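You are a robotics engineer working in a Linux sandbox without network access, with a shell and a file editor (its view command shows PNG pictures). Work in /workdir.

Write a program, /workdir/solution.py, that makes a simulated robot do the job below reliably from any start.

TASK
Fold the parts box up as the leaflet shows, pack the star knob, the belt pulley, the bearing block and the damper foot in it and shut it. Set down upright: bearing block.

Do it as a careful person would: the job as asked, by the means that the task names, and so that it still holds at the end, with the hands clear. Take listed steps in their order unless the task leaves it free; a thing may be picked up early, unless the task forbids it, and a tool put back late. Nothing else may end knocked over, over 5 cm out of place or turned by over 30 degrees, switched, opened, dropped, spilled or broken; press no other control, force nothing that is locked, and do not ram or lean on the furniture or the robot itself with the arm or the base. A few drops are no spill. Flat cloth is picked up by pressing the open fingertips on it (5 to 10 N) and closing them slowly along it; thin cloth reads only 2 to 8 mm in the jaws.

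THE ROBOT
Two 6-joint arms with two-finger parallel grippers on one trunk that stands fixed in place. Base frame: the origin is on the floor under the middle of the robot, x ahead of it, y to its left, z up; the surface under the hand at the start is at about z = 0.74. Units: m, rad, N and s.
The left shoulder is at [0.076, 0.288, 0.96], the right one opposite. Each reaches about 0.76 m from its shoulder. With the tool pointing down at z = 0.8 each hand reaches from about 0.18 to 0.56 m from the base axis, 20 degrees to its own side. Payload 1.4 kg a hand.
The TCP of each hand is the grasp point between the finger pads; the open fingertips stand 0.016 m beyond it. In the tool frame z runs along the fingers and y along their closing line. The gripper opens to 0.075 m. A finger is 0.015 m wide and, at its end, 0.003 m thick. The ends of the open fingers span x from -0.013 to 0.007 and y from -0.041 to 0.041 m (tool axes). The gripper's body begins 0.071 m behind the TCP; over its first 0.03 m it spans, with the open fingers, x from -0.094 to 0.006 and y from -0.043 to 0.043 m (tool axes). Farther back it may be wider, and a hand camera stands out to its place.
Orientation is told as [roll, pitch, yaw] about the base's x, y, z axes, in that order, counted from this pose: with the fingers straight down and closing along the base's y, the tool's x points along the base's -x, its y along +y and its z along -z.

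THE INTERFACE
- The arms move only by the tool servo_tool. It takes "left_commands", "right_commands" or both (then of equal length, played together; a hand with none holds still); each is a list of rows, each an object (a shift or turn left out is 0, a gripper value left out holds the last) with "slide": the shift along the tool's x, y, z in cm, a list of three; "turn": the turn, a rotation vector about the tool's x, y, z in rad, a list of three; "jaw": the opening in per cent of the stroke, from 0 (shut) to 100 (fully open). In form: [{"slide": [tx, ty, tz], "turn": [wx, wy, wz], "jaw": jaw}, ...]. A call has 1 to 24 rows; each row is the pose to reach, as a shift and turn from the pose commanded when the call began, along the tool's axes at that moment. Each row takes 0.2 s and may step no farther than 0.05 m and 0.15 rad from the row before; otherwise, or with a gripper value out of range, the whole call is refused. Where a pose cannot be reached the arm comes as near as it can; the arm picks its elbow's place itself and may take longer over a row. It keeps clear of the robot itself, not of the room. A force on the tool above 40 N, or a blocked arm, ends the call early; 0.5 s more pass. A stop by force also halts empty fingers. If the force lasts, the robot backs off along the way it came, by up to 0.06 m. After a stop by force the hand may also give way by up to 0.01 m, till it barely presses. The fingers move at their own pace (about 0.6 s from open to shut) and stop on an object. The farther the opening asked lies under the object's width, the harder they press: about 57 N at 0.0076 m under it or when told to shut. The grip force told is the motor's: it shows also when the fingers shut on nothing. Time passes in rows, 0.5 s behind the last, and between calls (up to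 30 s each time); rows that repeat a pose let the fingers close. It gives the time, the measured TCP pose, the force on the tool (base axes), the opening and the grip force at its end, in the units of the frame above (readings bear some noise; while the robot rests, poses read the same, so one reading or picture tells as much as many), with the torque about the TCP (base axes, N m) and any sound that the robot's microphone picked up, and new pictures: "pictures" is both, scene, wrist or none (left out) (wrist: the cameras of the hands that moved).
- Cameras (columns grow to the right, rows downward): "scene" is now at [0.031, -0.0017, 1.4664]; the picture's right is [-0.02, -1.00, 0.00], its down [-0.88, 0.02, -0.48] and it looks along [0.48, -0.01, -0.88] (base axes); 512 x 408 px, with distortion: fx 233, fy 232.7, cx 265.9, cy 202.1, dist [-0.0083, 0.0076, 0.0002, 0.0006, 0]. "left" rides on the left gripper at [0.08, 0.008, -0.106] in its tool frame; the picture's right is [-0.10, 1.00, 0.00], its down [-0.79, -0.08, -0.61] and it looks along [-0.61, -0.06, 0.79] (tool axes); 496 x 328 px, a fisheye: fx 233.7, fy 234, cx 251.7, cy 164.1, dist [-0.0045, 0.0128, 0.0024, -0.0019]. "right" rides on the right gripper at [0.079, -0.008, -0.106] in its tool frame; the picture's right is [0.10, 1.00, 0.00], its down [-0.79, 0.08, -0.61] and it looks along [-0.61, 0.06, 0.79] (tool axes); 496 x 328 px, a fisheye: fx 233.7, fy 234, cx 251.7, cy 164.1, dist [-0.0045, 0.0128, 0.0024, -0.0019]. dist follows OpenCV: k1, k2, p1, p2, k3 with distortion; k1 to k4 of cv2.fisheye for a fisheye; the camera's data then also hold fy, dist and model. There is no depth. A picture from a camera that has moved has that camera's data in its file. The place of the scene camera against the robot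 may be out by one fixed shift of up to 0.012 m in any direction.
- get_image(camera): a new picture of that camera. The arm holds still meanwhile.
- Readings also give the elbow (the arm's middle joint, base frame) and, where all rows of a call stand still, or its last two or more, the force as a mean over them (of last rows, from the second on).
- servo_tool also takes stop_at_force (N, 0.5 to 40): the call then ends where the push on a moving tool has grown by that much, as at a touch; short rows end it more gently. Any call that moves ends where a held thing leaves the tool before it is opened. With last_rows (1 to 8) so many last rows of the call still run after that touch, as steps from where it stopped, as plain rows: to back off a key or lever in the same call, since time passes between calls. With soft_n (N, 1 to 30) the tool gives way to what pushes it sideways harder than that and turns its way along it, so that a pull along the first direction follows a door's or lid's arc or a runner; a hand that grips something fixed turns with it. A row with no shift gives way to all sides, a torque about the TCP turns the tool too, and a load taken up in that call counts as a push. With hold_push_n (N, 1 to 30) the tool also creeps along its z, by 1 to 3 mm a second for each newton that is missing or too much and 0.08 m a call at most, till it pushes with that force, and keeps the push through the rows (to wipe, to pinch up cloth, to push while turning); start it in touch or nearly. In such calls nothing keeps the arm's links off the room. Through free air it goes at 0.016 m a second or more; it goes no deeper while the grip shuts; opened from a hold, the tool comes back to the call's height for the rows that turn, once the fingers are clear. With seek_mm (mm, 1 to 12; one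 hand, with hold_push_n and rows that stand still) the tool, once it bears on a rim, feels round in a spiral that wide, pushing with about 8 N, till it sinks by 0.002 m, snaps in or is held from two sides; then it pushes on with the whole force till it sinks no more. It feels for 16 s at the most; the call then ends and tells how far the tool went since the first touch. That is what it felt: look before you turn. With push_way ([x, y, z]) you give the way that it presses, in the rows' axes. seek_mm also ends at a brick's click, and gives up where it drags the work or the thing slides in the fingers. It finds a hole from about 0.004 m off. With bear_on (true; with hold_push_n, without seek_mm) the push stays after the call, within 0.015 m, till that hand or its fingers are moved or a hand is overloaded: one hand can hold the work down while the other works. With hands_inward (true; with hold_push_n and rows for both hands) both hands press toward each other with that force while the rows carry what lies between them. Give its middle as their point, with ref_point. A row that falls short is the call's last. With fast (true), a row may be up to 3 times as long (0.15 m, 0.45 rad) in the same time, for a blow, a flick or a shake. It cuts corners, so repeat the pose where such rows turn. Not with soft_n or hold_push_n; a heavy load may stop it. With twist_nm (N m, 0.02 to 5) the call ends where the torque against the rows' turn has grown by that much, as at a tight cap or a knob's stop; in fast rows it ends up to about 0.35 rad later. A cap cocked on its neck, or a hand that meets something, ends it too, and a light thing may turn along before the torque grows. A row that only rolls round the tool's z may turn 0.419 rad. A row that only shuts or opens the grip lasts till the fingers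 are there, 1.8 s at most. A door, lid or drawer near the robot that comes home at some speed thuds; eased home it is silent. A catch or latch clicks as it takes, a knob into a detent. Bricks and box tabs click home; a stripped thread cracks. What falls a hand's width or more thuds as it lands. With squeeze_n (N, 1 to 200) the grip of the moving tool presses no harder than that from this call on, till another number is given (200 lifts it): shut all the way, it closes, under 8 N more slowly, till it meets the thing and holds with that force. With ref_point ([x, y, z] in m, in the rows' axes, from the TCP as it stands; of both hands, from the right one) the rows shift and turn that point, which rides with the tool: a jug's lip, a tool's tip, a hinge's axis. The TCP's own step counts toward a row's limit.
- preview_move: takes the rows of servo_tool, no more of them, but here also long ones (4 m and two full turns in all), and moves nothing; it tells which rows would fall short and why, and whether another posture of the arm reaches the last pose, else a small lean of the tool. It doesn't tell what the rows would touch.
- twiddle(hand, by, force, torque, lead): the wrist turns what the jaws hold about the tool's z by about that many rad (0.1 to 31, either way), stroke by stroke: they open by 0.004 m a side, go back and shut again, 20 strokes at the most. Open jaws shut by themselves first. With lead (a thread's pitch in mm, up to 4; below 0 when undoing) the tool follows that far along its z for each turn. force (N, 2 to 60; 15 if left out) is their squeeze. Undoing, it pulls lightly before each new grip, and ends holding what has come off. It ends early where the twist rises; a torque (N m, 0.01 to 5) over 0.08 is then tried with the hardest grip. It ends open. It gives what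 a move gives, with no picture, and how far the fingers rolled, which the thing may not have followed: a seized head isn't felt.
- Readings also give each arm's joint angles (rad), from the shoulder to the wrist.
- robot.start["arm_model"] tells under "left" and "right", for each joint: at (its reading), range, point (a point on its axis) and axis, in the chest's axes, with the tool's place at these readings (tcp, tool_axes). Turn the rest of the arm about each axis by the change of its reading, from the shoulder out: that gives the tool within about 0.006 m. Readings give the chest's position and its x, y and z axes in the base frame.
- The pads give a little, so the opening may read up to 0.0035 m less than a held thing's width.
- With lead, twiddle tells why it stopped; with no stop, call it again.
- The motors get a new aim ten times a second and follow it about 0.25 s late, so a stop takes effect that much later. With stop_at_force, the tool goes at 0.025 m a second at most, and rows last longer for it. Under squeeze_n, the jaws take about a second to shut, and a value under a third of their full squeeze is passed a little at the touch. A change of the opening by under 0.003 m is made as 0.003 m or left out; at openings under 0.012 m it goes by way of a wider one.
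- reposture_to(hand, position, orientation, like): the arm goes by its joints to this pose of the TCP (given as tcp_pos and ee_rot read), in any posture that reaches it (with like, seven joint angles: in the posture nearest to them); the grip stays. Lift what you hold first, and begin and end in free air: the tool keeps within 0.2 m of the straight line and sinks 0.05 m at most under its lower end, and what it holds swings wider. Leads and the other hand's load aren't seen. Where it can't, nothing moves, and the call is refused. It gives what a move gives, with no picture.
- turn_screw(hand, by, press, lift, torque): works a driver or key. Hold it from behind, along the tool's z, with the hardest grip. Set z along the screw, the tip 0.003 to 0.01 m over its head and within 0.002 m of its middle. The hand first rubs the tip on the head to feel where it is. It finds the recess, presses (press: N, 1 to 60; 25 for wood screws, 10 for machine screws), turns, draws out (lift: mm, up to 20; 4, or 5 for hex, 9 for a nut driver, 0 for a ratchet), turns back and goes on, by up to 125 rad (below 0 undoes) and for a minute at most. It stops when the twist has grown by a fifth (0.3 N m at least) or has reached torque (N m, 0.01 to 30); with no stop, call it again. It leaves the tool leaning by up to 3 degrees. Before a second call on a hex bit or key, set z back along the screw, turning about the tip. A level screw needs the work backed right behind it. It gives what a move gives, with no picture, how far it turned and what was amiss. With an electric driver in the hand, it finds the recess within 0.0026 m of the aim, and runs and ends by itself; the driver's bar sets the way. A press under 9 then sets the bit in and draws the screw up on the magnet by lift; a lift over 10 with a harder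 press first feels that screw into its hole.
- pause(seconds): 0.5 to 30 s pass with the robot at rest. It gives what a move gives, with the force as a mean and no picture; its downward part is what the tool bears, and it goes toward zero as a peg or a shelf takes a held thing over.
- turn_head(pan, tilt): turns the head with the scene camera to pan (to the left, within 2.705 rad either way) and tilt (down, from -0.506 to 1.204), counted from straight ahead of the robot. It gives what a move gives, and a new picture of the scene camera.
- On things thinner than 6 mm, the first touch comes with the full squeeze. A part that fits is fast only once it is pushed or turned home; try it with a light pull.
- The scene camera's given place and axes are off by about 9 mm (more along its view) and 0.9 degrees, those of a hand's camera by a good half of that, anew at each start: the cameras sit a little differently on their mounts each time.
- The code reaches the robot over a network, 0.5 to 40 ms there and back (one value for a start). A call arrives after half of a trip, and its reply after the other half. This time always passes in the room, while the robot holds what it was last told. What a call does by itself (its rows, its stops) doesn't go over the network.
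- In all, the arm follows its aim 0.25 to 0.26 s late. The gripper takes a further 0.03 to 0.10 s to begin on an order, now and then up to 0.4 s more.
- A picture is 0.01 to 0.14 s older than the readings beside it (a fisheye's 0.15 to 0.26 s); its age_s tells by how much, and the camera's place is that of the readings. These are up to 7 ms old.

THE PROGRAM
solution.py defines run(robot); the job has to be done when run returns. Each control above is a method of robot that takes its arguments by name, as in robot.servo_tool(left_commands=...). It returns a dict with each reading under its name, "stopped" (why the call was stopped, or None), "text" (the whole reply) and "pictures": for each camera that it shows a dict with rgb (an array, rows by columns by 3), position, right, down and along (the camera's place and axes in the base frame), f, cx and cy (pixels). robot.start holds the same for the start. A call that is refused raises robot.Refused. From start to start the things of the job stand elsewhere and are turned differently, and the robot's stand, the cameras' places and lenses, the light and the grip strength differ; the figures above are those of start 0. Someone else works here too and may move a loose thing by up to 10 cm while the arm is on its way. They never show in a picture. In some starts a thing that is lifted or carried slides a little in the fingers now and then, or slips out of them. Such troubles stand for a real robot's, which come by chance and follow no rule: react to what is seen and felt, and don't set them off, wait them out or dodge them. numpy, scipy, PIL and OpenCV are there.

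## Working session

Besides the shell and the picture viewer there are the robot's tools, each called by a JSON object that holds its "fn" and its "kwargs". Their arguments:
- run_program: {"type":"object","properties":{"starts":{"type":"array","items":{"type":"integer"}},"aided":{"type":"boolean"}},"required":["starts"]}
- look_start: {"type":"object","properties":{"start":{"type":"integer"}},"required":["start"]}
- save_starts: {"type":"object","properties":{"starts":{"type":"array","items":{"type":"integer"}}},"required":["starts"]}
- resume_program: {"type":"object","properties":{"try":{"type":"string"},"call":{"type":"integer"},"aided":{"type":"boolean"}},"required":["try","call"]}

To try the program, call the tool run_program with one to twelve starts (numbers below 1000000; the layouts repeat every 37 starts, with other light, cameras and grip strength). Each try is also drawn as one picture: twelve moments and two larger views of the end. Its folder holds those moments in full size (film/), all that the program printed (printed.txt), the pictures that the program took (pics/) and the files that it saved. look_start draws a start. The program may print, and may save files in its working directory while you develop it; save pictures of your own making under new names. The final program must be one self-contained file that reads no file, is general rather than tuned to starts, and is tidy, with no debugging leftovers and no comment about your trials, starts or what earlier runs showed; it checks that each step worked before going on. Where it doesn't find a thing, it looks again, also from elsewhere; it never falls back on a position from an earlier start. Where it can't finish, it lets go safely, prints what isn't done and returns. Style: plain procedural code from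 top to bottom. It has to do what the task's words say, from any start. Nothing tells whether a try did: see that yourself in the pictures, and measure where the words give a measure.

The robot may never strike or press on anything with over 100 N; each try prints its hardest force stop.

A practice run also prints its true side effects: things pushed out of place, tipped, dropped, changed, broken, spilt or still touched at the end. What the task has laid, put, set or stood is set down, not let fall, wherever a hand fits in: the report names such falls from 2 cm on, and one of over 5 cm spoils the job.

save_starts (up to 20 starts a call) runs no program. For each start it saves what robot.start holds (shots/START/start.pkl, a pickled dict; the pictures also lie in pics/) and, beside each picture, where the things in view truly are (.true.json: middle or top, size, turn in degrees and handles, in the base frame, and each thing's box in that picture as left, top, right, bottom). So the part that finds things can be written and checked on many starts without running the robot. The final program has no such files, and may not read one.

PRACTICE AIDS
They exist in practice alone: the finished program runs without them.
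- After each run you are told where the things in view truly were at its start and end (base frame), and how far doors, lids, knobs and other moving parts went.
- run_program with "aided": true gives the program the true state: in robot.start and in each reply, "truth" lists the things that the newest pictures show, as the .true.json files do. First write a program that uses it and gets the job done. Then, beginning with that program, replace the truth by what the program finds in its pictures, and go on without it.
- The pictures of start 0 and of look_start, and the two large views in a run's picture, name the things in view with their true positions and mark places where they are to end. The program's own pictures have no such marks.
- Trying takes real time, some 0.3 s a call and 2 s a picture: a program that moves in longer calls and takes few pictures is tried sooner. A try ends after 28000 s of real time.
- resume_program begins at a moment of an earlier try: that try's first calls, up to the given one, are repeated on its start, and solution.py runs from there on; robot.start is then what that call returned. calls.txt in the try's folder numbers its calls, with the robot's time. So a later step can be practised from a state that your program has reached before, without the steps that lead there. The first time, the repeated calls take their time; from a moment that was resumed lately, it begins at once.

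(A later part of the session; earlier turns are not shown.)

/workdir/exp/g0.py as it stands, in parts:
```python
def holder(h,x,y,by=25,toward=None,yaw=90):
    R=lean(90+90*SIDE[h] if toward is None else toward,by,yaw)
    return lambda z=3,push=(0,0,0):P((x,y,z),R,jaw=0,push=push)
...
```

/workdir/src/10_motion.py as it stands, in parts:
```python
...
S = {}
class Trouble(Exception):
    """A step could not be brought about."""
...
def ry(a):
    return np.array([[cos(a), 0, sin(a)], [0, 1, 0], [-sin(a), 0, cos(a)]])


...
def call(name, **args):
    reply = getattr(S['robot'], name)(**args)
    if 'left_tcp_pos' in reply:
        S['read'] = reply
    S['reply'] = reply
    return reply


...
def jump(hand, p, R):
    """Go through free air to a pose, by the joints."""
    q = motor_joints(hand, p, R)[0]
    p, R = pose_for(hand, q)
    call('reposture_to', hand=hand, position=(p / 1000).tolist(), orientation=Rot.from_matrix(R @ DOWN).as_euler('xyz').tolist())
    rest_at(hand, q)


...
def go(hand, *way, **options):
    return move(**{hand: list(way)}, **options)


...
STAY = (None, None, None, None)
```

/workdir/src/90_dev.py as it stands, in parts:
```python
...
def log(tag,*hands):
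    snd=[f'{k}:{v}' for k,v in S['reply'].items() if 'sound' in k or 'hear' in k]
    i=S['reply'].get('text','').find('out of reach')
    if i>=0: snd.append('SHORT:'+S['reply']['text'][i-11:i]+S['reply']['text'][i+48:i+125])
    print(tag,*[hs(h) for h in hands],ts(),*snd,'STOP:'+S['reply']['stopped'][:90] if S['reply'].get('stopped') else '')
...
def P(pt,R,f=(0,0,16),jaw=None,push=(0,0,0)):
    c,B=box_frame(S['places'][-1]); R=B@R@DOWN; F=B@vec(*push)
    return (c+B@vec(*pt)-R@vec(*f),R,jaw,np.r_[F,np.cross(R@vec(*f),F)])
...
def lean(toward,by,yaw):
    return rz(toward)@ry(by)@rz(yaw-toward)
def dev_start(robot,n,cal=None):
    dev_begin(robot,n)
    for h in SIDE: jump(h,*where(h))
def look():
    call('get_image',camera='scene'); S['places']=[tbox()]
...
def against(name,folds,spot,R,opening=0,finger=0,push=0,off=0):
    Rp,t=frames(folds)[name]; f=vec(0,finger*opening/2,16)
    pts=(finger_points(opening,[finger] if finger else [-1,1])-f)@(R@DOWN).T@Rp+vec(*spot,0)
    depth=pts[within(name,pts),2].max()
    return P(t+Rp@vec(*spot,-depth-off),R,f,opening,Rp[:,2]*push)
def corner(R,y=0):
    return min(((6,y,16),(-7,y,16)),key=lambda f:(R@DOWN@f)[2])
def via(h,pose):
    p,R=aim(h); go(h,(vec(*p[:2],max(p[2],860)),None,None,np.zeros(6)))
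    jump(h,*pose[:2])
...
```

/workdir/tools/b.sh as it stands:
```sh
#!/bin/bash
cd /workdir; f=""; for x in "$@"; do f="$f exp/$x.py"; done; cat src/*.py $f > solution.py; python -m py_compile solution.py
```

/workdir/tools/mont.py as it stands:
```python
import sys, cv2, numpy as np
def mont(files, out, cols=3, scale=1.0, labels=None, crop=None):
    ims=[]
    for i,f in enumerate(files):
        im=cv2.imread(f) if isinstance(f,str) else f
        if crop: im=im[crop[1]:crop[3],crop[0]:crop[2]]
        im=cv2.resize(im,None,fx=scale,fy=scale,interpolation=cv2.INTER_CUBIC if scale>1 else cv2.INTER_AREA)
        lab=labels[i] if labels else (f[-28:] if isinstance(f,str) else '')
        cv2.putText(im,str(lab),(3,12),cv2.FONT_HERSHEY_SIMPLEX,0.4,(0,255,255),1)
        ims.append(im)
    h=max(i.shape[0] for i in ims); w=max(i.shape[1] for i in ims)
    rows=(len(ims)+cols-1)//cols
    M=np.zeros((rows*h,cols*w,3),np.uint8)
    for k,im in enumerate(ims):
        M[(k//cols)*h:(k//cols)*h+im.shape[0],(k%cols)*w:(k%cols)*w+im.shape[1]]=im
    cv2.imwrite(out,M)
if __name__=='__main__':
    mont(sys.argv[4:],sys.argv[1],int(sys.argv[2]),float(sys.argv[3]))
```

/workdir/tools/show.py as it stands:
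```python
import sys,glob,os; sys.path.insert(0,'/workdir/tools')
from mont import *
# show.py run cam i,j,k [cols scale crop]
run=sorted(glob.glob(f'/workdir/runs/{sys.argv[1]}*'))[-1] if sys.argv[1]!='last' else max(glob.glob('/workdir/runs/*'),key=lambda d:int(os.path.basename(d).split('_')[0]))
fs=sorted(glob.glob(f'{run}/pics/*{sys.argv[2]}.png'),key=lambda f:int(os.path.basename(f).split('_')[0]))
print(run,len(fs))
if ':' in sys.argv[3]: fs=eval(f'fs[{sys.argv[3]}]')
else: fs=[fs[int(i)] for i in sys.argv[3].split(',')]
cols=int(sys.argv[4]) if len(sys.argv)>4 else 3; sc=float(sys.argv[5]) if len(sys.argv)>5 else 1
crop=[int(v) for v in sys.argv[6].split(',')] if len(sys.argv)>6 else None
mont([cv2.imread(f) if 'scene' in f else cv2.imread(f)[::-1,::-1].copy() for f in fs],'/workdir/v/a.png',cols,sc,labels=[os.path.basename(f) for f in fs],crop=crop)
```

{"fn": "resume_program", "kwargs": {"try": "025_start32", "call": 51, "aided": true}}

```text
start 32: the program ran to its end; ended at 147 s after 25 calls; force stops 0; side effects: order box is still touched; order box roll is still touched; order box inner is still touched; picture: runs/032_start32/film.png
truly, at the start (base frame, m): parts box middle [0.428, 0.115, 0.741], turned -88.0 degrees; star knob middle [0.292, -0.097, 0.756], turned -109.0 degrees; parts box inside top [0.43, 0.115, 0.743], turned -88.0 degrees; belt pulley middle [0.269, -0.165, 0.755], turned -109.0 degrees; bearing block middle [0.385, -0.129, 0.758], turned -19.0 degrees; damper foot middle [0.362, -0.197, 0.756], turned -109.0 degrees; order tray middle [0.328, -0.147, 0.747], turned -109.0 degrees; parts box wall top middle [0.31, 0.111, 0.741], turned to -0.0 degrees (shut 90.0, open 0.0); parts box front wall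 middle [0.335, 0.112, 0.741], turned to -0.0 degrees (shut 90.0, open 0.0); parts box inner wall middle [0.285, 0.111, 0.741], turned to 0.0 degrees (shut 90.0, open 0.0); parts box right front ear middle [0.336, 0.004, 0.741], turned to -0.0 degrees (shut 90.0, open 0.0); parts box left front ear middle [0.33, 0.22, 0.741], turned to -0.0 degrees (shut 90.0, open 0.0); parts box right side middle [0.431, 0.007, 0.741], turned to 0.0 degrees (shut 90.0, open 0.0); parts box left side middle [0.425, 0.223, 0.741], turned to 0.0 degrees (shut 90.0, open 0.0); parts box back wall middle [0.521, 0.117, 0.741], turned to -0.0 degrees (shut 90.0, open 0.0); parts box right back ear middle [0.523, 0.009, 0.741], turned to 0.0 degrees (shut 90.0, open 0.0)
truly, at the end (base frame, m): parts box middle [0.432, 0.116, 0.741], turned -86.0 degrees; star knob middle [0.292, -0.097, 0.756], turned -109.0 degrees; parts box inside top [0.434, 0.116, 0.743], turned -86.0 degrees; belt pulley middle [0.269, -0.165, 0.755], turned -109.0 degrees; bearing block middle [0.385, -0.129, 0.758], turned -19.0 degrees; damper foot middle [0.362, -0.197, 0.756], turned -109.0 degrees; parts box wall top middle [0.367, 0.111, 0.788], turned to 4.9 degrees (shut 90.0, open 0.0); parts box inner wall middle [0.373, 0.111, 0.811], turned to 2.8 degrees (shut 90.0, open 0.0); parts box left side middle [0.426, 0.208, 0.762], turned to 74.9 degrees (shut 90.0, open 0.0); parts box front wall middle [0.364, 0.111, 0.763], turned to 96.8 degrees (shut 90.0, open 0.0); parts box right front ear middle [0.388, 0.04, 0.767], turned to 133.5 degrees (shut 90.0, open 0.0); parts box left back ear middle [0.518, 0.215, 0.762], turned to -1.3 degrees (shut 90.0, open 0.0); parts box left front ear middle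 [0.374, 0.182, 0.768], turned to 124.3 degrees (shut 90.0, open 0.0); parts box back wall middle [0.525, 0.123, 0.742], turned to 0.1 degrees (shut 90.0, open 0.0); parts box right side middle [0.439, 0.025, 0.763], turned to 77.6 degrees (shut 90.0, open 0.0); parts box right back ear middle [0.532, 0.031, 0.762], turned to -1.2 degrees (shut 90.0, open 0.0)
truly, parts that move: parts box wall top turns from 90 (shut) to 0 (open) degrees: -0 at the start, -0 to 7.9 on the way, 4.9 at the end; parts box front wall turns from 90 (shut) to 0 (open) degrees: -0 at the start, -0 to 96.8 on the way, 96.8 at the end; parts box inner wall turns from 90 (shut) to 0 (open) degrees: 0 at the start, 0 to 6.9 on the way, 2.8 at the end; parts box right front ear turns from 90 (shut) to 0 (open) degrees: -0 at the start, -0 to 133.5 on the way, 133.5 at the end; parts box left front ear turns from 90 (shut) to 0 (open) degrees: -0 at the start, -0 to 124.3 on the way, 124.3 at the end; parts box right side turns from 90 (shut) to 0 (open) degrees: 0 at the start, 0 to 79 on the way, 77.6 at the end; parts box left side turns from 90 (shut) to 0 (open) degrees: 0 at the start, 0 to 79.4 on the way, 74.9 at the end; parts box back wall turns from 90 (shut) to 0 (open) degrees: -0 at the start, -1 to 0.1 on the way, 0.1 at the end
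grip l e[ 1.1 -0.4 -0.5] F[-1  0  1] g2 [433 118 -85] RS79 LS79 RFE89 LFE87 LBE-1 
25.0 l e[ 0.5 -0.5  0.8] F[0 4 2] g2 [424 118 -85 z777 t24] RS79 LS78 RFE89 LFE87 LBE-1 FW17 WT4 IW3 BW-1 
50 l e[ 0.2 -0.1  0.4] F[0 1 1] g2 [406 118 -84 z801 t50] RS79 LS76 RFE89 LFE87 LBE-1 FW44 WT4 IW2 BW-1 
tipped [432 116 -86] RS79 LS79 RFE89 LFE86 LBE-1 FW22 WT1 IW1 
(25, 6, 5, 25, 0) r e[-2.  -4.1 -0.1] F[ 2 -4  3] g30 [432 116 -86] RS79 LS79 RFE89 LFE86 RBE-1 LBE-1 FW21 WT1 IW1 
(45, 22, 18, 22) r e[-1.7 -1.   0.5] F[-1 -2 -2] g30 [432 116 -86] RS79 LS79 RFE89 LFE86 RBE-1 LBE-1 FW55 WT8 IW7 
(70, 30, 24, 21) r e[-1.2 -0.3 -1.1] F[ 2 -3  1] g30 [432 116 -86] RS79 LS79 RFE89 LFE87 RBE-1 LBE-1 FW80 WT8 IW7 
(90, 38, 30, 20) r e[  0.6 -13.3  -3.1] F[ 2 -7  4] g30 [432 116 -86] RS78 LS78 RFE113 LFE113 RBE-1 LBE-1 FW94 WT5 IW3 
(92, 45, 45, 20) r e[  0.5 -18.4  -3.2] F[ 2 -7  3] g30 [432 116 -86] RS78 LS75 RFE134 LFE124 RBE-1 LBE-1 FW97 WT5 IW3
```

```bash
cd /workdir; tail -27 runs/032*/calls.txt | cut -c1-90
cat > exp/g2.py <<'E'
def front_roll(X=26):
    w,h='right','left'
    hold=holder(h,-42,32,25,toward=-158,yaw=43)
    R=ry(26)@lean(-90,8,180); g=30
    def on(f,r,i,s,push=2,off=0): return against('inner',{'front':f,'rim':r,'inner':i},(X,-121.5-s),R,g,-1,push,off)
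    go(h,hold(90),hold(8)); go(h,hold(),hold(push=(0,0,-20)),step=10)
    via(w,P((X,-175,90),R,(0,-15,16),g))
    go(w,P((X,-175,15),R,(0,-15,16),g),step=15)
    go(w,*[on(*k) for k in ((25,2,2,25,0),(45,6,5,27),(70,8,7,30),(90,8,7,33))],step=6,pictures='wrist'); log('up',w)
    for k in ((95,15,12,33,4),(95,30,22,33,4),(93,42,35,33,4),(90,52,48,32,4),(90,60,60,30,4)):
        go(w,on(*k),step=4,pictures='wrist'); log(k,w)
def run(robot):
    dev_start(robot,32); look()
    front_roll()
E
tools/b.sh g0 g2
```

```text
50 107.7 s servo_tool
51 107.8 s get_image
52 108.5 s reposture_to
53 109.2 s reposture_to
54 109.2 s get_image
55 110.4 s servo_tool
56 113.7 s servo_tool
57 114.4 s servo_tool
58 115.2 s reposture_to
59 117.2 s servo_tool
60 119.1 s servo_tool
61 120.5 s servo_tool
62 121.8 s servo_tool
63 125.3 s pause
64 128.1 s servo_tool
65 129.8 s servo_tool
66 129.8 s get_image
67 132.6 s servo_tool
68 133.9 s servo_tool
69 134.6 s servo_tool
70 136.3 s reposture_to
71 137.9 s servo_tool
72 139.2 s servo_tool
73 142.2 s servo_tool
74 144.1 s servo_tool
75 145.6 s servo_tool
76 146.6 s servo_tool
```

{"fn": "resume_program", "kwargs": {"try": "032_start32", "call": 66, "aided": true}}

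```text
start 32: the program ran to its end; ended at 153 s after 15 calls; force stops 0; side effects: order box is still touched; order box roll is still touched; order box inner is still touched; picture: runs/033_start32/film.png
truly, at the start (base frame, m): parts box middle [0.428, 0.115, 0.741], turned -88.0 degrees; star knob middle [0.292, -0.097, 0.756], turned -109.0 degrees; parts box inside top [0.43, 0.115, 0.743], turned -88.0 degrees; belt pulley middle [0.269, -0.165, 0.755], turned -109.0 degrees; bearing block middle [0.385, -0.129, 0.758], turned -19.0 degrees; damper foot middle [0.362, -0.197, 0.756], turned -109.0 degrees; order tray middle [0.328, -0.147, 0.747], turned -109.0 degrees; parts box wall top middle [0.31, 0.111, 0.741], turned to -0.0 degrees (shut 90.0, open 0.0); parts box front wall middle [0.335, 0.112, 0.741], turned to -0.0 degrees (shut 90.0, open 0.0); parts box inner wall middle [0.285, 0.111, 0.741], turned to 0.0 degrees (shut 90.0, open 0.0); parts box right front ear middle [0.336, 0.004, 0.741], turned to -0.0 degrees (shut 90.0, open 0.0); parts box left front ear middle [0.33, 0.22, 0.741], turned to -0.0 degrees (shut 90.0, open 0.0); parts box right side middle [0.431, 0.007, 0.741], turned to 0.0 degrees (shut 90.0, open 0.0); parts box left side middle [0.425, 0.223, 0.741], turned to 0.0 degrees (shut 90.0, open 0.0); parts box back wall middle [0.521, 0.117, 0.741], turned to -0.0 degrees (shut 90.0, open 0.0); parts box right back ear middle [0.523, 0.009, 0.741], turned to 0.0 degrees (shut 90.0, open 0.0)
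truly, at the end (base frame, m): parts box middle [0.432, 0.116, 0.741], turned -86.0 degrees; star knob middle [0.292, -0.097, 0.756], turned -109.0 degrees; parts box inside top [0.434, 0.116, 0.743], turned -86.0 degrees; belt pulley middle [0.269, -0.165, 0.755], turned -109.0 degrees; bearing block middle [0.385, -0.129, 0.758], turned -19.0 degrees; damper foot middle [0.362, -0.197, 0.756], turned -109.0 degrees; parts box inner wall middle [0.391, 0.113, 0.79], turned to 29.5 degrees (shut 90.0, open 0.0); parts box wall top middle [0.368, 0.111, 0.786], turned to 49.9 degrees (shut 90.0, open 0.0); parts box left side middle [0.426, 0.206, 0.763], turned to 79.0 degrees (shut 90.0, open 0.0); parts box right front ear middle [0.384, 0.044, 0.767], turned to 122.0 degrees (shut 90.0, open 0.0); parts box front wall middle [0.363, 0.111, 0.763], turned to 95.1 degrees (shut 90.0, open 0.0); parts box left back ear middle [0.518, 0.213, 0.762], turned to -1.3 degrees (shut 90.0, open 0.0); parts box back wall middle [0.525, 0.122, 0.742], turned to 0.1 degrees (shut 90.0, open 0.0); parts box left front ear middle [0.373, 0.179, 0.767], turned to 119.2 degrees (shut 90.0, open 0.0); parts box right side middle [0.439, 0.025, 0.763], turned to 78.3 degrees (shut 90.0, open 0.0); parts box right back ear middle [0.531, 0.031, 0.762], turned to -1.2 degrees (shut 90.0, open 0.0)
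truly, parts that move: parts box wall top turns from 90 (shut) to 0 (open) degrees: -0 at the start, -0 to 54.9 on the way, 49.9 at the end; parts box front wall turns from 90 (shut) to 0 (open) degrees: -0 at the start, -0 to 95.3 on the way, 95.1 at the end; parts box inner wall turns from 90 (shut) to 0 (open) degrees: 0 at the start, 0 to 29.5 on the way, 29.5 at the end; parts box right front ear turns from 90 (shut) to 0 (open) degrees: -0 at the start, -0 to 122 on the way, 122 at the end; parts box left front ear turns from 90 (shut) to 0 (open) degrees: -0 at the start, -0 to 119.2 on the way, 119.2 at the end; parts box right side turns from 90 (shut) to 0 (open) degrees: 0 at the start, 0 to 79 on the way, 78.3 at the end; parts box left side turns from 90 (shut) to 0 (open) degrees: 0 at the start, 0 to 79.4 on the way, 79 at the end; parts box back wall turns from 90 (shut) to 0 (open) degrees: -0 at the start, -1 to 0.1 on the way, 0.1 at the end
up r e[ 0.5 -3.1 -1.4] F[ 3 -3  0] g30 [432 116 -86] RS79 LS79 RFE89 LFE88 RBE-1 LBE-1 FW86 WT6 IW5 
(95, 15, 12, 33, 4) r e[ 1.  -2.  -1.1] F[ 2 -5  2] g30 [432 116 -86] RS78 LS79 RFE107 LFE107 RBE-1 LBE-1 FW93 WT12 IW9 
(95, 30, 22, 33, 4) r e[ 0.8 -2.  -0.7] F[ 2 -5  4] g30 [432 116 -86] RS78 LS77 RFE119 LFE117 RBE-1 LBE-1 FW95 WT32 IW13 
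(93, 42, 35, 33, 4) r e[ 0.3 -1.5 -0.2] F[ 3 -4  6] g30 [432 116 -86] RS78 LS77 RFE120 LFE117 RBE-1 LBE-1 FW95 WT55 IW13 
(90, 52, 48, 32, 4) r e[-0.7 -1.4  5.8] F[ 4 -5 18] g30 [432 116 -86] RS77 LS78 RFE121 LFE119 RBE-1 LBE-1 FW95 WT53 IW22 
(90, 60, 60, 30, 4) r e[-1.  -0.4 10.3] F[ 6 -6 27] g30 [432 116 -86] RS78 LS79 RFE122 LFE119 RBE-1 LBE-1 FW95 WT50 IW30
```

```bash
cd /workdir; python tools/show.py last right 0:6 2 1.3
```

```text
/workdir/runs/033_start32 7
```

View /workdir/v/a.png

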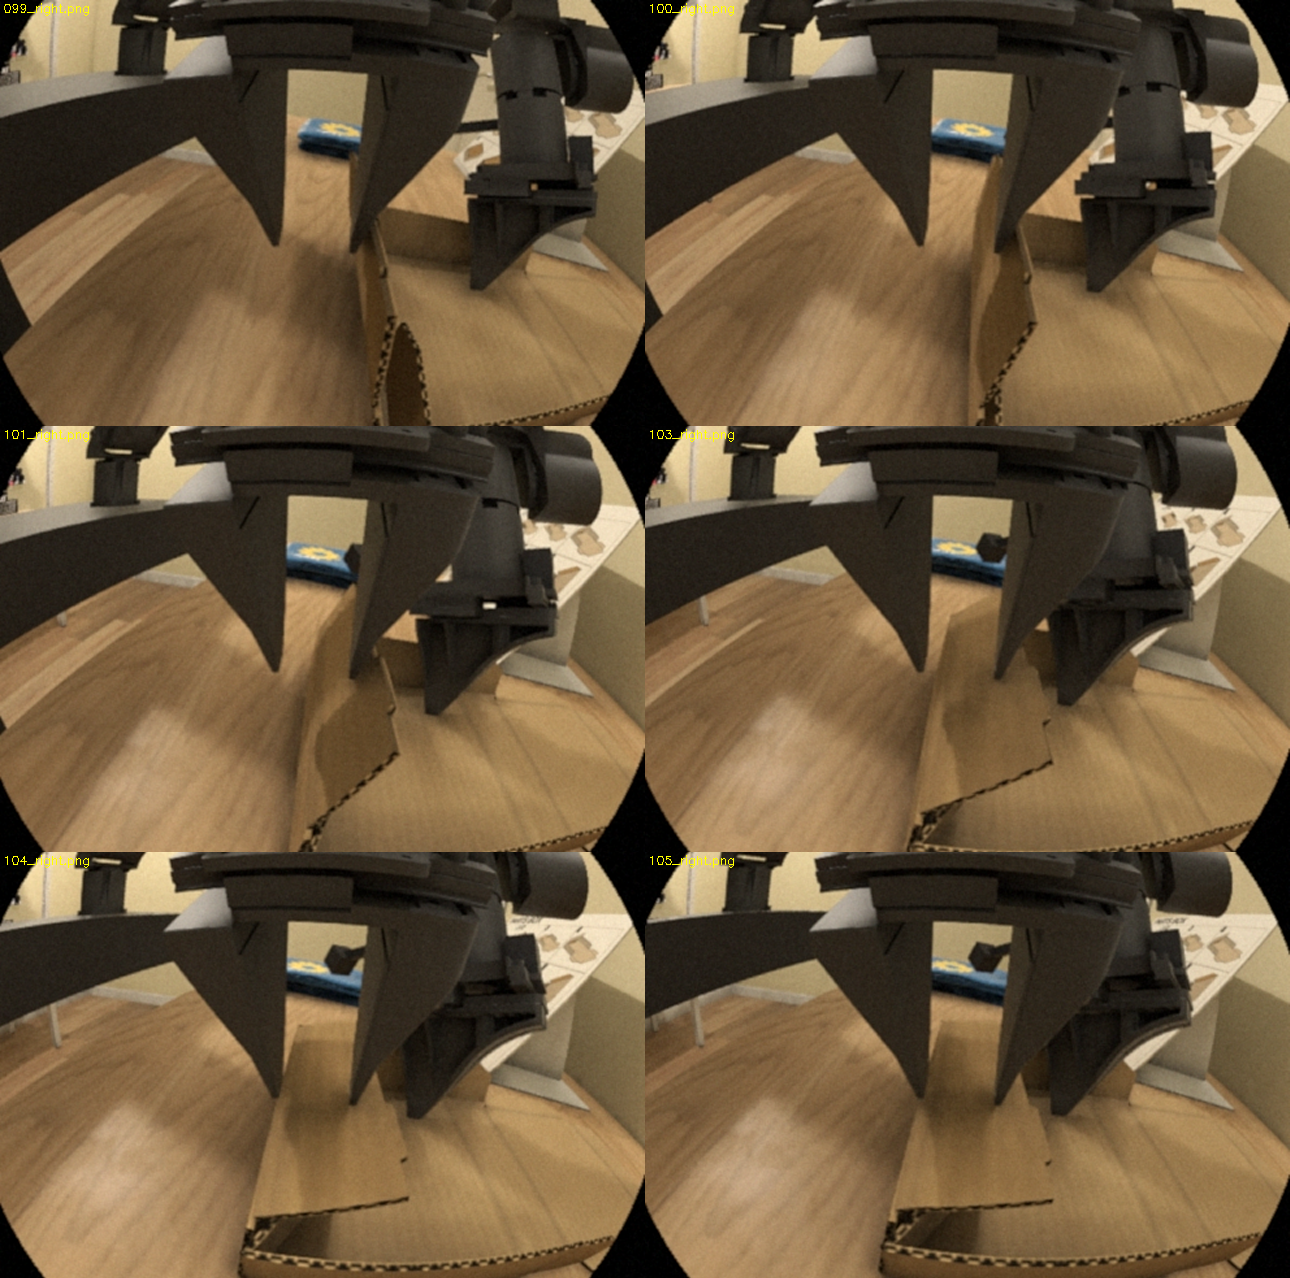

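```bash
cd /workdir; cat > exp/g2.py <<'E'
def front_roll(X=26):
    w,h='right','left'
    hold=holder(h,-42,32,25,toward=-158,yaw=43)
    R=ry(26)@lean(-90,8,180); g=50
    def on(f,r,i,s,push=2,off=0): return against('inner',{'front':f,'rim':r,'inner':i},(X,-121.5-s),R,g,-1,push,off)
    go(h,hold(90),hold(8)); go(h,hold(),hold(push=(0,0,-20)),step=10)
    via(w,P((X,-175,90),R,(0,-g/2,16),g))
    go(w,P((X,-175,15),R,(0,-g/2,16),g),step=15)
    go(w,*[on(*k) for k in ((25,2,2,25,0),(45,6,5,27),(70,8,7,30),(90,8,7,33),(94,15,12,33,4),(94,35,13,33,4))],step=6,pictures='wrist'); log('up',w)
    for k in ((90,52,14,32,4),(80,65,17,32,4),(76,72,30,31,4),(76,78,45,30,4)):
        go(w,on(*k),step=4,pictures='wrist'); log(k,w)
    R=ry(26)@lean(-90,0,180)
    for yi,yo,z in ((-46,-84,28),(-50,-79,20),(-56,-75,15),(-62,-73,12),(-64.5,-72,12)):
        go(w,P((X,(yi+yo)/2,z),R,corner(R),yi-yo),STAY,step=4,pictures='wrist'); log((yi,z),w)
    go(w,(None,None,24,None),STAY,STAY); go(w,P((X,-68,80),R)); go(h,hold(),hold(80)); look(); log('done')
def run(robot):
    dev_start(robot,32); look()
    front_roll()
E
tools/b.sh g0 g2
```

```text
(no output)
```

{"fn": "resume_program", "kwargs": {"try": "032_start32", "call": 66, "aided": true}}

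```text
start 32: the program ran to its end; ended at 163 s after 23 calls; force stops 1, the hardest at 46 N; side effects: none; picture: runs/034_start32/film.png
truly, at the start (base frame, m): parts box middle [0.428, 0.115, 0.741], turned -88.0 degrees; star knob middle [0.292, -0.097, 0.756], turned -109.0 degrees; parts box inside top [0.43, 0.115, 0.743], turned -88.0 degrees; belt pulley middle [0.269, -0.165, 0.755], turned -109.0 degrees; bearing block middle [0.385, -0.129, 0.758], turned -19.0 degrees; damper foot middle [0.362, -0.197, 0.756], turned -109.0 degrees; order tray middle [0.328, -0.147, 0.747], turned -109.0 degrees; parts box wall top middle [0.31, 0.111, 0.741], turned to -0.0 degrees (shut 90.0, open 0.0); parts box front wall middle [0.335, 0.112, 0.741], turned to -0.0 degrees (shut 90.0, open 0.0); parts box inner wall middle [0.285, 0.111, 0.741], turned to 0.0 degrees (shut 90.0, open 0.0); parts box right front ear middle [0.336, 0.004, 0.741], turned to -0.0 degrees (shut 90.0, open 0.0); parts box left front ear middle [0.33, 0.22, 0.741], turned to -0.0 degrees (shut 90.0, open 0.0); parts box right side middle [0.431, 0.007, 0.741], turned to 0.0 degrees (shut 90.0, open 0.0); parts box left side middle [0.425, 0.223, 0.741], turned to 0.0 degrees (shut 90.0, open 0.0); parts box back wall middle [0.521, 0.117, 0.741], turned to -0.0 degrees (shut 90.0, open 0.0); parts box right back ear middle [0.523, 0.009, 0.741], turned to 0.0 degrees (shut 90.0, open 0.0)
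truly, at the end (base frame, m): parts box middle [0.531, 0.119, 0.742], turned -82.0 degrees; star knob middle [0.292, -0.097, 0.756], turned -109.0 degrees; parts box inside top [0.533, 0.12, 0.743], turned -82.0 degrees; belt pulley middle [0.269, -0.165, 0.755], turned -109.0 degrees; bearing block middle [0.385, -0.129, 0.758], turned -19.0 degrees; damper foot middle [0.362, -0.197, 0.756], turned -109.0 degrees; parts box inner wall middle [0.393, 0.1, 0.762], turned to -0.6 degrees (shut 90.0, open 0.0); parts box left front ear middle [0.445, 0.173, 0.768], turned to 70.1 degrees (shut 90.0, open 0.0); parts box wall top middle [0.416, 0.103, 0.755], turned to -0.8 degrees (shut 90.0, open 0.0); parts box left side middle [0.518, 0.209, 0.763], turned to 78.7 degrees (shut 90.0, open 0.0); parts box front wall middle [0.44, 0.106, 0.748], turned to 17.2 degrees (shut 90.0, open 0.0); parts box right front ear middle [0.472, 0.046, 0.768], turned to 88.6 degrees (shut 90.0, open 0.0); parts box right side middle [0.544, 0.029, 0.763], turned to 78.7 degrees (shut 90.0, open 0.0); parts box left back ear middle [0.61, 0.223, 0.762], turned to -1.3 degrees (shut 90.0, open 0.0); parts box back wall middle [0.623, 0.132, 0.742], turned to -0.1 degrees (shut 90.0, open 0.0); parts box right back ear middle [0.635, 0.042, 0.762], turned to -1.2 degrees (shut 90.0, open 0.0)
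truly, parts that move: parts box wall top turns from 90 (shut) to 0 (open) degrees: -0 at the start, -0.8 to 6.7 on the way, -0.8 at the end; parts box front wall turns from 90 (shut) to 0 (open) degrees: -0 at the start, -0 to 44.6 on the way, 17.2 at the end; parts box inner wall turns from 90 (shut) to 0 (open) degrees: 0 at the start, -0.6 to 5.7 on the way, -0.6 at the end; parts box right front ear turns from 90 (shut) to 0 (open) degrees: -0 at the start, -0 to 88.8 on the way, 88.6 at the end; parts box left front ear turns from 90 (shut) to 0 (open) degrees: -0 at the start, -0 to 86.5 on the way, 70.1 at the end; parts box right side turns from 90 (shut) to 0 (open) degrees: 0 at the start, 0 to 78.8 on the way, 78.7 at the end; parts box left side turns from 90 (shut) to 0 (open) degrees: 0 at the start, 0 to 79.1 on the way, 78.7 at the end; parts box back wall turns from 90 (shut) to 0 (open) degrees: -0 at the start, -0.1 to 0.1 on the way, -0.1 at the end
up r e[0. 0. 0.] F[ 4 -1 15] g50 [432 116 -86] RS79 LS79 RFE89 LFE86 RBE-1 LBE-1 FW22 WT1 IW1 STOP:stopped in row 8 (right hand): the force on the tool passed its limit at 46 N (the reading
(90, 52, 14, 32, 4) r e[  9.6  -9.9 -10.9] F[ 3 -4  0] g50 [513 116 -82] RS79 LS79 RFE89 LFE86 RBE-1 LBE-1 FW45 WT7 IW6 
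(80, 65, 17, 32, 4) r e[ 10.1 -10.8 -12.6] F[-2  1 -1] g50 [513 116 -82] RS79 LS79 RFE89 LFE86 RBE-1 LBE-1 FW39 WT6 IW6 
(76, 72, 30, 31, 4) r e[ 11.7 -15.5 -12.7] F[ 0 -2  1] g50 [516 116 -81] RS79 LS79 RFE89 LFE86 RBE-1 LBE-1 FW32 WT5 IW5 
(76, 78, 45, 30, 4) r e[ 13.4 -21.2 -14.7] F[ 4 -5  2] g50 [518 116 -81] RS79 LS79 RFE89 LFE86 RBE-1 LBE-1 FW24 WT2 IW2 
(-46, 28) r e[  9.5 -12.8  -6.9] F[ 2 -4  1] g38 [529 119 -82] RS79 LS79 RFE89 LFE67 RBE-1 LBE-1 FW22 WT1 IW1 
(-50, 20) r e[  6.9 -10.5  -6.9] F[ 1 -2  2] g29 [531 119 -82] RS79 LS79 RFE89 LFE64 RBE-1 LBE-1 FW18 
(-56, 15) r e[ 4.2 -6.3 -6.7] F[ 3 -5  2] g18 [531 119 -82] RS79 LS79 RFE89 LFE64 RBE-1 LBE-1 FW15 WT-0 
(-62, 12) r e[ 2.  -2.7 -5.3] F[0 0 1] g11 [531 119 -82] RS79 LS79 RFE89 LFE64 RBE-1 LBE-1 FW16 WT-0 
(-64.5, 12) r e[ 2.4 -2.5 -5.8] F[-1  2  0] g7 [531 119 -82] RS79 LS79 RFE89 LFE64 RBE-1 LBE-1 FW16 WT-0 
done [531 119 -82] RS79 LS79 RFE89 LFE70 RBE-1 LBE-1 FW17 WT-1 IW-1
```

```bash
cd /workdir
python - <<'E'
s=open('exp/g2.py').read()
s=s.replace("def on(f,r,i,s,push=2,off=0): return against('inner',{'front':f,'rim':r,'inner':i},(X,-121.5-s),R,g,-1,push,off)","def on(f,r,i,s,push=2,off=0): return against('inner',{'front':f,'rim':r,'inner':i},(X,-121.5-s),R,np.clip(f*.6,14,50) if r<10 else 50,-1,push,off)")
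s=s.replace("R,(0,-g/2,16),g)","R,(0,-7,16),14)").replace("(25,2,2,25,0)","(22,2,2,29,0)")
s=s.replace("X=26","X=20")
open('exp/g2.py','w').write(s)
s=open('src/90_dev.py').read()
s+='''_move=move
def move(*a,**k):
    ok=_move(*a,**k)
    if not ok and not S.get('lax') and 'stop_at_force' not in k:
        log('HALT'); raise SystemExit
    return ok
'''
s=s.replace("raise SystemExit","raise Trouble('halt')")
open('src/90_dev.py','w').write(s)
E
tools/b.sh g0 g2
```

```text
(no output)
```

{"fn": "resume_program", "kwargs": {"try": "032_start32", "call": 66, "aided": true}}

```text
start 32: the program crashed; ended at 158 s after 18 calls; force stops 1, the hardest at 41 N; side effects: order box is still touched; order box front is still touched; order box inner is still touched; picture: runs/035_start32/film.png
truly, at the start (base frame, m): parts box middle [0.428, 0.115, 0.741], turned -88.0 degrees; star knob middle [0.292, -0.097, 0.756], turned -109.0 degrees; parts box inside top [0.43, 0.115, 0.743], turned -88.0 degrees; belt pulley middle [0.269, -0.165, 0.755], turned -109.0 degrees; bearing block middle [0.385, -0.129, 0.758], turned -19.0 degrees; damper foot middle [0.362, -0.197, 0.756], turned -109.0 degrees; order tray middle [0.328, -0.147, 0.747], turned -109.0 degrees; parts box wall top middle [0.31, 0.111, 0.741], turned to -0.0 degrees (shut 90.0, open 0.0); parts box front wall middle [0.335, 0.112, 0.741], turned to -0.0 degrees (shut 90.0, open 0.0); parts box inner wall middle [0.285, 0.111, 0.741], turned to 0.0 degrees (shut 90.0, open 0.0); parts box right front ear middle [0.336, 0.004, 0.741], turned to -0.0 degrees (shut 90.0, open 0.0); parts box left front ear middle [0.33, 0.22, 0.741], turned to -0.0 degrees (shut 90.0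, open 0.0); parts box right side middle [0.431, 0.007, 0.741], turned to 0.0 degrees (shut 90.0, open 0.0); parts box left side middle [0.425, 0.223, 0.741], turned to 0.0 degrees (shut 90.0, open 0.0); parts box back wall middle [0.521, 0.117, 0.741], turned to -0.0 degrees (shut 90.0, open 0.0); parts box right back ear middle [0.523, 0.009, 0.741], turned to 0.0 degrees (shut 90.0, open 0.0)
truly, at the end (base frame, m): parts box middle [0.433, 0.116, 0.741], turned -86.0 degrees; star knob middle [0.292, -0.097, 0.756], turned -109.0 degrees; parts box inside top [0.434, 0.116, 0.743], turned -86.0 degrees; belt pulley middle [0.269, -0.165, 0.755], turned -109.0 degrees; bearing block middle [0.385, -0.129, 0.758], turned -19.0 degrees; damper foot middle [0.362, -0.197, 0.756], turned -109.0 degrees; parts box wall top middle [0.364, 0.111, 0.788], turned to 22.1 degrees (shut 90.0, open 0.0); parts box inner wall middle [0.385, 0.112, 0.784], turned to 85.8 degrees (shut 90.0, open 0.0); parts box front wall middle [0.362, 0.11, 0.763], turned to 91.5 degrees (shut 90.0, open 0.0); parts box left side middle [0.426, 0.204, 0.763], turned to 85.1 degrees (shut 90.0, open 0.0); parts box right front ear middle [0.377, 0.049, 0.765], turned to 106.8 degrees (shut 90.0, open 0.0); parts box left back ear middle [0.518, 0.211, 0.763], turned to -1.3 degrees (shut 90.0, open 0.0); parts box back wall middle [0.526, 0.123, 0.742], turned to 0.0 degrees (shut 90.0, open 0.0); parts box left front ear middle [0.368, 0.174, 0.765], turned to 106.7 degrees (shut 90.0, open 0.0); parts box right side middle [0.439, 0.028, 0.763], turned to 85.1 degrees (shut 90.0, open 0.0); parts box right back ear middle [0.532, 0.034, 0.763], turned to -1.2 degrees (shut 90.0, open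 0.0)
truly, parts that move: parts box wall top turns from 90 (shut) to 0 (open) degrees: -0 at the start, -0 to 56.9 on the way, 22.1 at the end; parts box front wall turns from 90 (shut) to 0 (open) degrees: -0 at the start, -0 to 95 on the way, 91.5 at the end; parts box inner wall turns from 90 (shut) to 0 (open) degrees: 0 at the start, 0 to 85.8 on the way, 85.8 at the end; parts box right front ear turns from 90 (shut) to 0 (open) degrees: -0 at the start, -0 to 119.3 on the way, 106.8 at the end; parts box left front ear turns from 90 (shut) to 0 (open) degrees: -0 at the start, -0 to 117.9 on the way, 106.7 at the end; parts box right side turns from 90 (shut) to 0 (open) degrees: 0 at the start, 0 to 85.1 on the way, 85.1 at the end; parts box left side turns from 90 (shut) to 0 (open) degrees: 0 at the start, 0 to 85.1 on the way, 85.1 at the end; parts box back wall turns from 90 (shut) to 0 (open) degrees: -0 at the start, -0 to 0.1 on the way, 0 at the end
up r e[ 0.1 -2.3 -0.3] F[ 2 -5  5] g50 [433 116 -86] RS78 LS78 RFE118 LFE118 RBE-1 LBE-1 FW95 WT27 IW12 
(90, 52, 14, 32, 4) r e[-0.5  0.5 -0.2] F[ 4 -4  5] g50 [433 116 -86] RS78 LS77 RFE119 LFE117 RBE-1 LBE-1 FW95 WT43 IW12 
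(80, 65, 17, 32, 4) r e[-2.7  4.3  2.2] F[-2  2  5] g51 [433 116 -86] RS78 LS77 RFE116 LFE112 RBE-1 LBE-1 FW95 WT47 IW12 
(76, 72, 30, 31, 4) r e[-3.   6.   3.3] F[ 1  1 10] g51 [433 116 -86] RS79 LS79 RFE113 LFE113 RBE-1 LBE-1 FW94 WT57 IW15 
(76, 78, 45, 30, 4) r e[-3.1  7.   8.5] F[ 4 -5 21] g50 [433 116 -86] RS81 LS81 RFE114 LFE114 RBE-1 LBE-1 FW94 WT52 IW31 
(-46, 28) r e[ 1.4  6.4 14.5] F[ 8 -6 27] g38 [433 116 -86] RS83 LS83 RFE114 LFE114 RBE-1 LBE-1 FW93 WT54 IW37 
(-50, 20) r e[ 2.6  7.6 16.1] F[10 -5 31] g31 [433 116 -86] RS84 LS84 RFE114 LFE114 RBE-1 LBE-1 FW92 WT54 IW40 
(-56, 15) r e[ 3.3  3.9 18.4] F[13 -4 36] g24 [433 116 -86] RS85 LS85 RFE111 LFE111 RBE-1 LBE-1 FW92 WT38 IW64 
HALT [433 116 -86] RS85 LS85 RFE107 LFE107 RBE-1 LBE-1 FW92 WT22 IW86 STOP:stopped in row 2 (right hand): the force on the tool passed its limit at 41 N (the reading
Traceback (most recent call last):
  File "solution.py", line 710, in run
    front_roll()
    ~~~~~~~~~~^^
  File "solution.py", line 706, in front_roll
    go(w,P((X,(yi+yo)/2,z),R,corner(R),yi-yo),STAY,step=4,pictures='wrist'); log((yi,z),w)
    ~~^^^^^^^^^^^^^^^^^^^^^^^^^^^^^^^^^^^^^^^^^^^^^^^^^^^^^^^^^^^^^^^^^^^^^
  File "solution.py", line 216, in go
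    return move(**{hand: list(way)}, **options)
  File "solution.py", line 653, in move
    log('HALT'); raise Trouble('halt')
                 ^^^^^^^^^^^^^^^^^^^^^
<run_path>.Trouble: halt
```

```bash
cd /workdir
cat > exp/g2.py <<'E'
def front_roll(X=20):
    w,h='right','left'
    hold=holder(h,-42,32,25,toward=-158,yaw=43)
    R=ry(26)@lean(-90,8,180); g=50
    def on(f,r,i,s,push=2,off=0): return against('inner',{'front':f,'rim':r,'inner':i},(X,-121.5-s),R,np.clip(f*.6,14,50) if r<10 else 50,-1,push,off)
    go(h,hold(90),hold(8)); go(h,hold(),hold(push=(0,0,-20)),step=10)
    via(w,P((X,-175,90),R,(0,-7,16),14))
    go(w,P((X,-175,15),R,(0,-7,16),14),step=15)
    go(w,*[on(*k) for k in ((22,2,2,29,0),(45,6,5,27),(70,8,7,30),(90,8,7,33),(94,15,12,33,4),(94,35,13,33,4),(94,52,14,33,5),(94,54,30,32,12))],step=6,pictures='wrist'); log('up',w)
    call('pause',seconds=5)
    go(w,*[on(*k) for k in ((92,42,20,33,0),(75,36,18,33,0),(62,34,16,33,0,1))],step=6,pictures='wrist'); log('back',w)
    for k in ((78,45,22,34,2),(86,52,28,34,3),(86,62,35,33,4),(84,72,45,32,4)):
        go(w,on(*k),step=4,pictures='wrist'); log(k,w)
    R=ry(26)@lean(-90,0,180)
    for yi,yo,z in ((-46,-84,28),(-50,-79,20),(-56,-75,15),(-62,-73,12),(-64.5,-72,12)):
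        go(w,P((X,(yi+yo)/2,z),R,corner(R),yi-yo),STAY,step=4,pictures='wrist'); log((yi,z),w)
    go(w,(None,None,24,None),STAY,STAY); go(w,P((X,-68,80),R)); go(h,hold(),hold(80)); look(); log('done')
def run(robot):
    dev_start(robot,32); look()
    front_roll()
E
tools/b.sh g0 g2
```

```text
(no output)
```

{"fn": "resume_program", "kwargs": {"try": "032_start32", "call": 66, "aided": true}}

```text
start 32: the program ran to its end; ended at 175 s after 25 calls; force stops 0; side effects: none; picture: runs/036_start32/film.png
truly, at the start (base frame, m): parts box middle [0.428, 0.115, 0.741], turned -88.0 degrees; star knob middle [0.292, -0.097, 0.756], turned -109.0 degrees; parts box inside top [0.43, 0.115, 0.743], turned -88.0 degrees; belt pulley middle [0.269, -0.165, 0.755], turned -109.0 degrees; bearing block middle [0.385, -0.129, 0.758], turned -19.0 degrees; damper foot middle [0.362, -0.197, 0.756], turned -109.0 degrees; order tray middle [0.328, -0.147, 0.747], turned -109.0 degrees; parts box wall top middle [0.31, 0.111, 0.741], turned to -0.0 degrees (shut 90.0, open 0.0); parts box front wall middle [0.335, 0.112, 0.741], turned to -0.0 degrees (shut 90.0, open 0.0); parts box inner wall middle [0.285, 0.111, 0.741], turned to 0.0 degrees (shut 90.0, open 0.0); parts box right front ear middle [0.336, 0.004, 0.741], turned to -0.0 degrees (shut 90.0, open 0.0); parts box left front ear middle [0.33, 0.22, 0.741], turned to -0.0 degrees (shut 90.0, open 0.0); parts box right side middle [0.431, 0.007, 0.741], turned to 0.0 degrees (shut 90.0, open 0.0); parts box left side middle [0.425, 0.223, 0.741], turned to 0.0 degrees (shut 90.0, open 0.0); parts box back wall middle [0.521, 0.117, 0.741], turned to -0.0 degrees (shut 90.0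, open 0.0); parts box right back ear middle [0.523, 0.009, 0.741], turned to 0.0 degrees (shut 90.0, open 0.0)
truly, at the end (base frame, m): parts box middle [0.433, 0.115, 0.741], turned -86.0 degrees; star knob middle [0.292, -0.097, 0.756], turned -109.0 degrees; parts box inside top [0.435, 0.115, 0.743], turned -86.0 degrees; belt pulley middle [0.269, -0.165, 0.755], turned -109.0 degrees; bearing block middle [0.385, -0.129, 0.758], turned -19.0 degrees; damper foot middle [0.362, -0.197, 0.756], turned -109.0 degrees; parts box inner wall middle [0.354, 0.11, 0.794], turned to 65.6 degrees (shut 90.0, open 0.0); parts box wall top middle [0.336, 0.108, 0.78], turned to 30.2 degrees (shut 90.0, open 0.0); parts box right front ear middle [0.369, 0.046, 0.768], turned to 87.8 degrees (shut 90.0, open 0.0); parts box front wall middle [0.349, 0.109, 0.759], turned to 53.8 degrees (shut 90.0, open 0.0); parts box left side middle [0.426, 0.206, 0.763], turned to 79.1 degrees (shut 90.0, open 0.0); parts box left back ear middle [0.519, 0.213, 0.762], turned to -1.3 degrees (shut 90.0, open 0.0); parts box left front ear middle [0.359, 0.174, 0.768], turned to 87.4 degrees (shut 90.0, open 0.0); parts box right side middle [0.44, 0.025, 0.763], turned to 79.0 degrees (shut 90.0, open 0.0); parts box back wall middle [0.526, 0.122, 0.742], turned to 0.0 degrees (shut 90.0, open 0.0); parts box right back ear middle [0.532, 0.031, 0.762], turned to -1.2 degrees (shut 90.0, open 0.0)
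truly, parts that move: parts box wall top turns from 90 (shut) to 0 (open) degrees: -0 at the start, -0 to 56.3 on the way, 30.2 at the end; parts box front wall turns from 90 (shut) to 0 (open) degrees: -0 at the start, -0 to 95.2 on the way, 53.8 at the end; parts box inner wall turns from 90 (shut) to 0 (open) degrees: 0 at the start, 0 to 122 on the way, 65.6 at the end; parts box right front ear turns from 90 (shut) to 0 (open) degrees: -0 at the start, -0 to 122.8 on the way, 87.8 at the end; parts box left front ear turns from 90 (shut) to 0 (open) degrees: -0 at the start, -0 to 120.5 on the way, 87.4 at the end; parts box right side turns from 90 (shut) to 0 (open) degrees: 0 at the start, 0 to 87.3 on the way, 79 at the end; parts box left side turns from 90 (shut) to 0 (open) degrees: 0 at the start, 0 to 87.3 on the way, 79.1 at the end; parts box back wall turns from 90 (shut) to 0 (open) degrees: -0 at the start, -0 to 0.1 on the way, 0 at the end
up r e[-0.4 -4.2 -0.6] F[ 1 -4 21] g50 [432 116 -86] RS78 LS78 RFE121 LFE118 RBE-1 LBE-1 FW95 WT52 IW24 
back r e[ 0.7 -0.4 -0.4] F[-3  3 -1] g51 [433 116 -86] RS79 LS79 RFE90 LFE87 RBE-1 LBE-1 FW62 WT32 IW13 
(78, 45, 22, 34, 2) r e[ 0.8 -1.7 -1. ] F[ 2 -4  2] g50 [433 116 -86] RS79 LS79 RFE90 LFE88 RBE-1 LBE-1 FW86 WT36 IW13 
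(86, 52, 28, 34, 3) r e[ 1.1 -3.2 -0.7] F[ 4 -5  7] g50 [433 116 -86] RS79 LS79 RFE99 LFE99 RBE-1 LBE-1 FW92 WT43 IW26 
(86, 62, 35, 33, 4) r e[ 1.1 -5.   0.7] F[ 4 -6 13] g50 [433 116 -86] RS80 LS80 RFE97 LFE97 RBE-1 LBE-1 FW92 WT37 IW54 
(84, 72, 45, 32, 4) r e[ 0.4 -4.6  5.1] F[ 6 -6 20] g50 [433 116 -86] RS80 LS80 RFE94 LFE94 RBE-1 LBE-1 FW91 WT30 IW77 
(-46, 28) r e[-0.4  6.7  7.3] F[ 5 -2 11] g38 [433 116 -86] RS81 LS81 RFE94 LFE94 RBE-1 LBE-1 FW91 WT32 IW82 
(-50, 20) r e[-0.7  6.6  8.8] F[ 6 -2 17] g30 [433 116 -86] RS82 LS82 RFE93 LFE93 RBE-1 LBE-1 FW91 WT32 IW95 
(-56, 15) r e[-1.1  2.6 12. ] F[ 5 -2 22] g21 [433 116 -86] RS84 LS84 RFE91 LFE91 RBE-1 LBE-1 FW90 WT34 IW108 
(-62, 12) r e[-1.2  1.1 13.4] F[ 6 -3 23] g14 [433 116 -86] RS86 LS86 RFE90 LFE90 RBE-1 LBE-1 FW90 WT45 IW115 
(-64.5, 12) r e[-1.1 -0.2 11.7] F[ 5  0 22] g8 [433 116 -86] RS87 LS87 RFE90 LFE90 RBE-1 LBE-1 FW91 WT56 IW122 
done [433 115 -86] RS79 LS79 RFE88 LFE87 RBE-1 LBE-1 FW54 WT30 IW66
```

```bash
cd /workdir
tail -14 runs/036*/calls.txt | cut -c1-60 | tr '\n' ';'
cat > exp/g3.py <<'E'
def over(s):
    w,h=('right','left') if s>0 else ('left','right'); name=w+' side'
    hold=holder(h,-45*s,0,28)
    R=lean(90-90*s,25,90)
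    def arc(a,push,off=0): return against(name,{name:a},(s*(86.5+35),0),R,0,0,push,off)
    via(h,hold(80)); via(w,P((s*110,0,80),R,jaw=0))
    go(h,hold(8),hold(),hold(push=(0,0,-20)),step=10)
    go(w,arc(79,0,5),*[arc(a,4) for a in range(80,141,10)],step=8); log(140,w)
    for a,f in ((145,9),(150,14),(155,20)):
        go(w,arc(a,f),STAY,STAY,pictures='wrist'); log(a,w)
    call('pause',seconds=6); log('held',w)
    go(w,*[arc(a,0) for a in range(150,75,-10)],P((s*110,0,80),R),step=10)
    go(h,hold(),hold(80)); look(); log('side done')
def run(robot):
    dev_start(robot,32); look()
    over(-1)
E
tools/b.sh g0 g3
```

```text
78 157.3 s servo_tool;79 159.6 s servo_tool;80 161.2 s servo_tool;81 162.3 s servo_tool;82 163.4 s servo_tool;83 164.6 s servo_tool;84 165.9 s servo_tool;85 167.6 s servo_tool;86 169.0 s servo_tool;87 170.4 s servo_tool;88 172.2 s servo_tool;89 173.3 s servo_tool;90 175.2 s servo_tool;91 175.2 s get_image;
```

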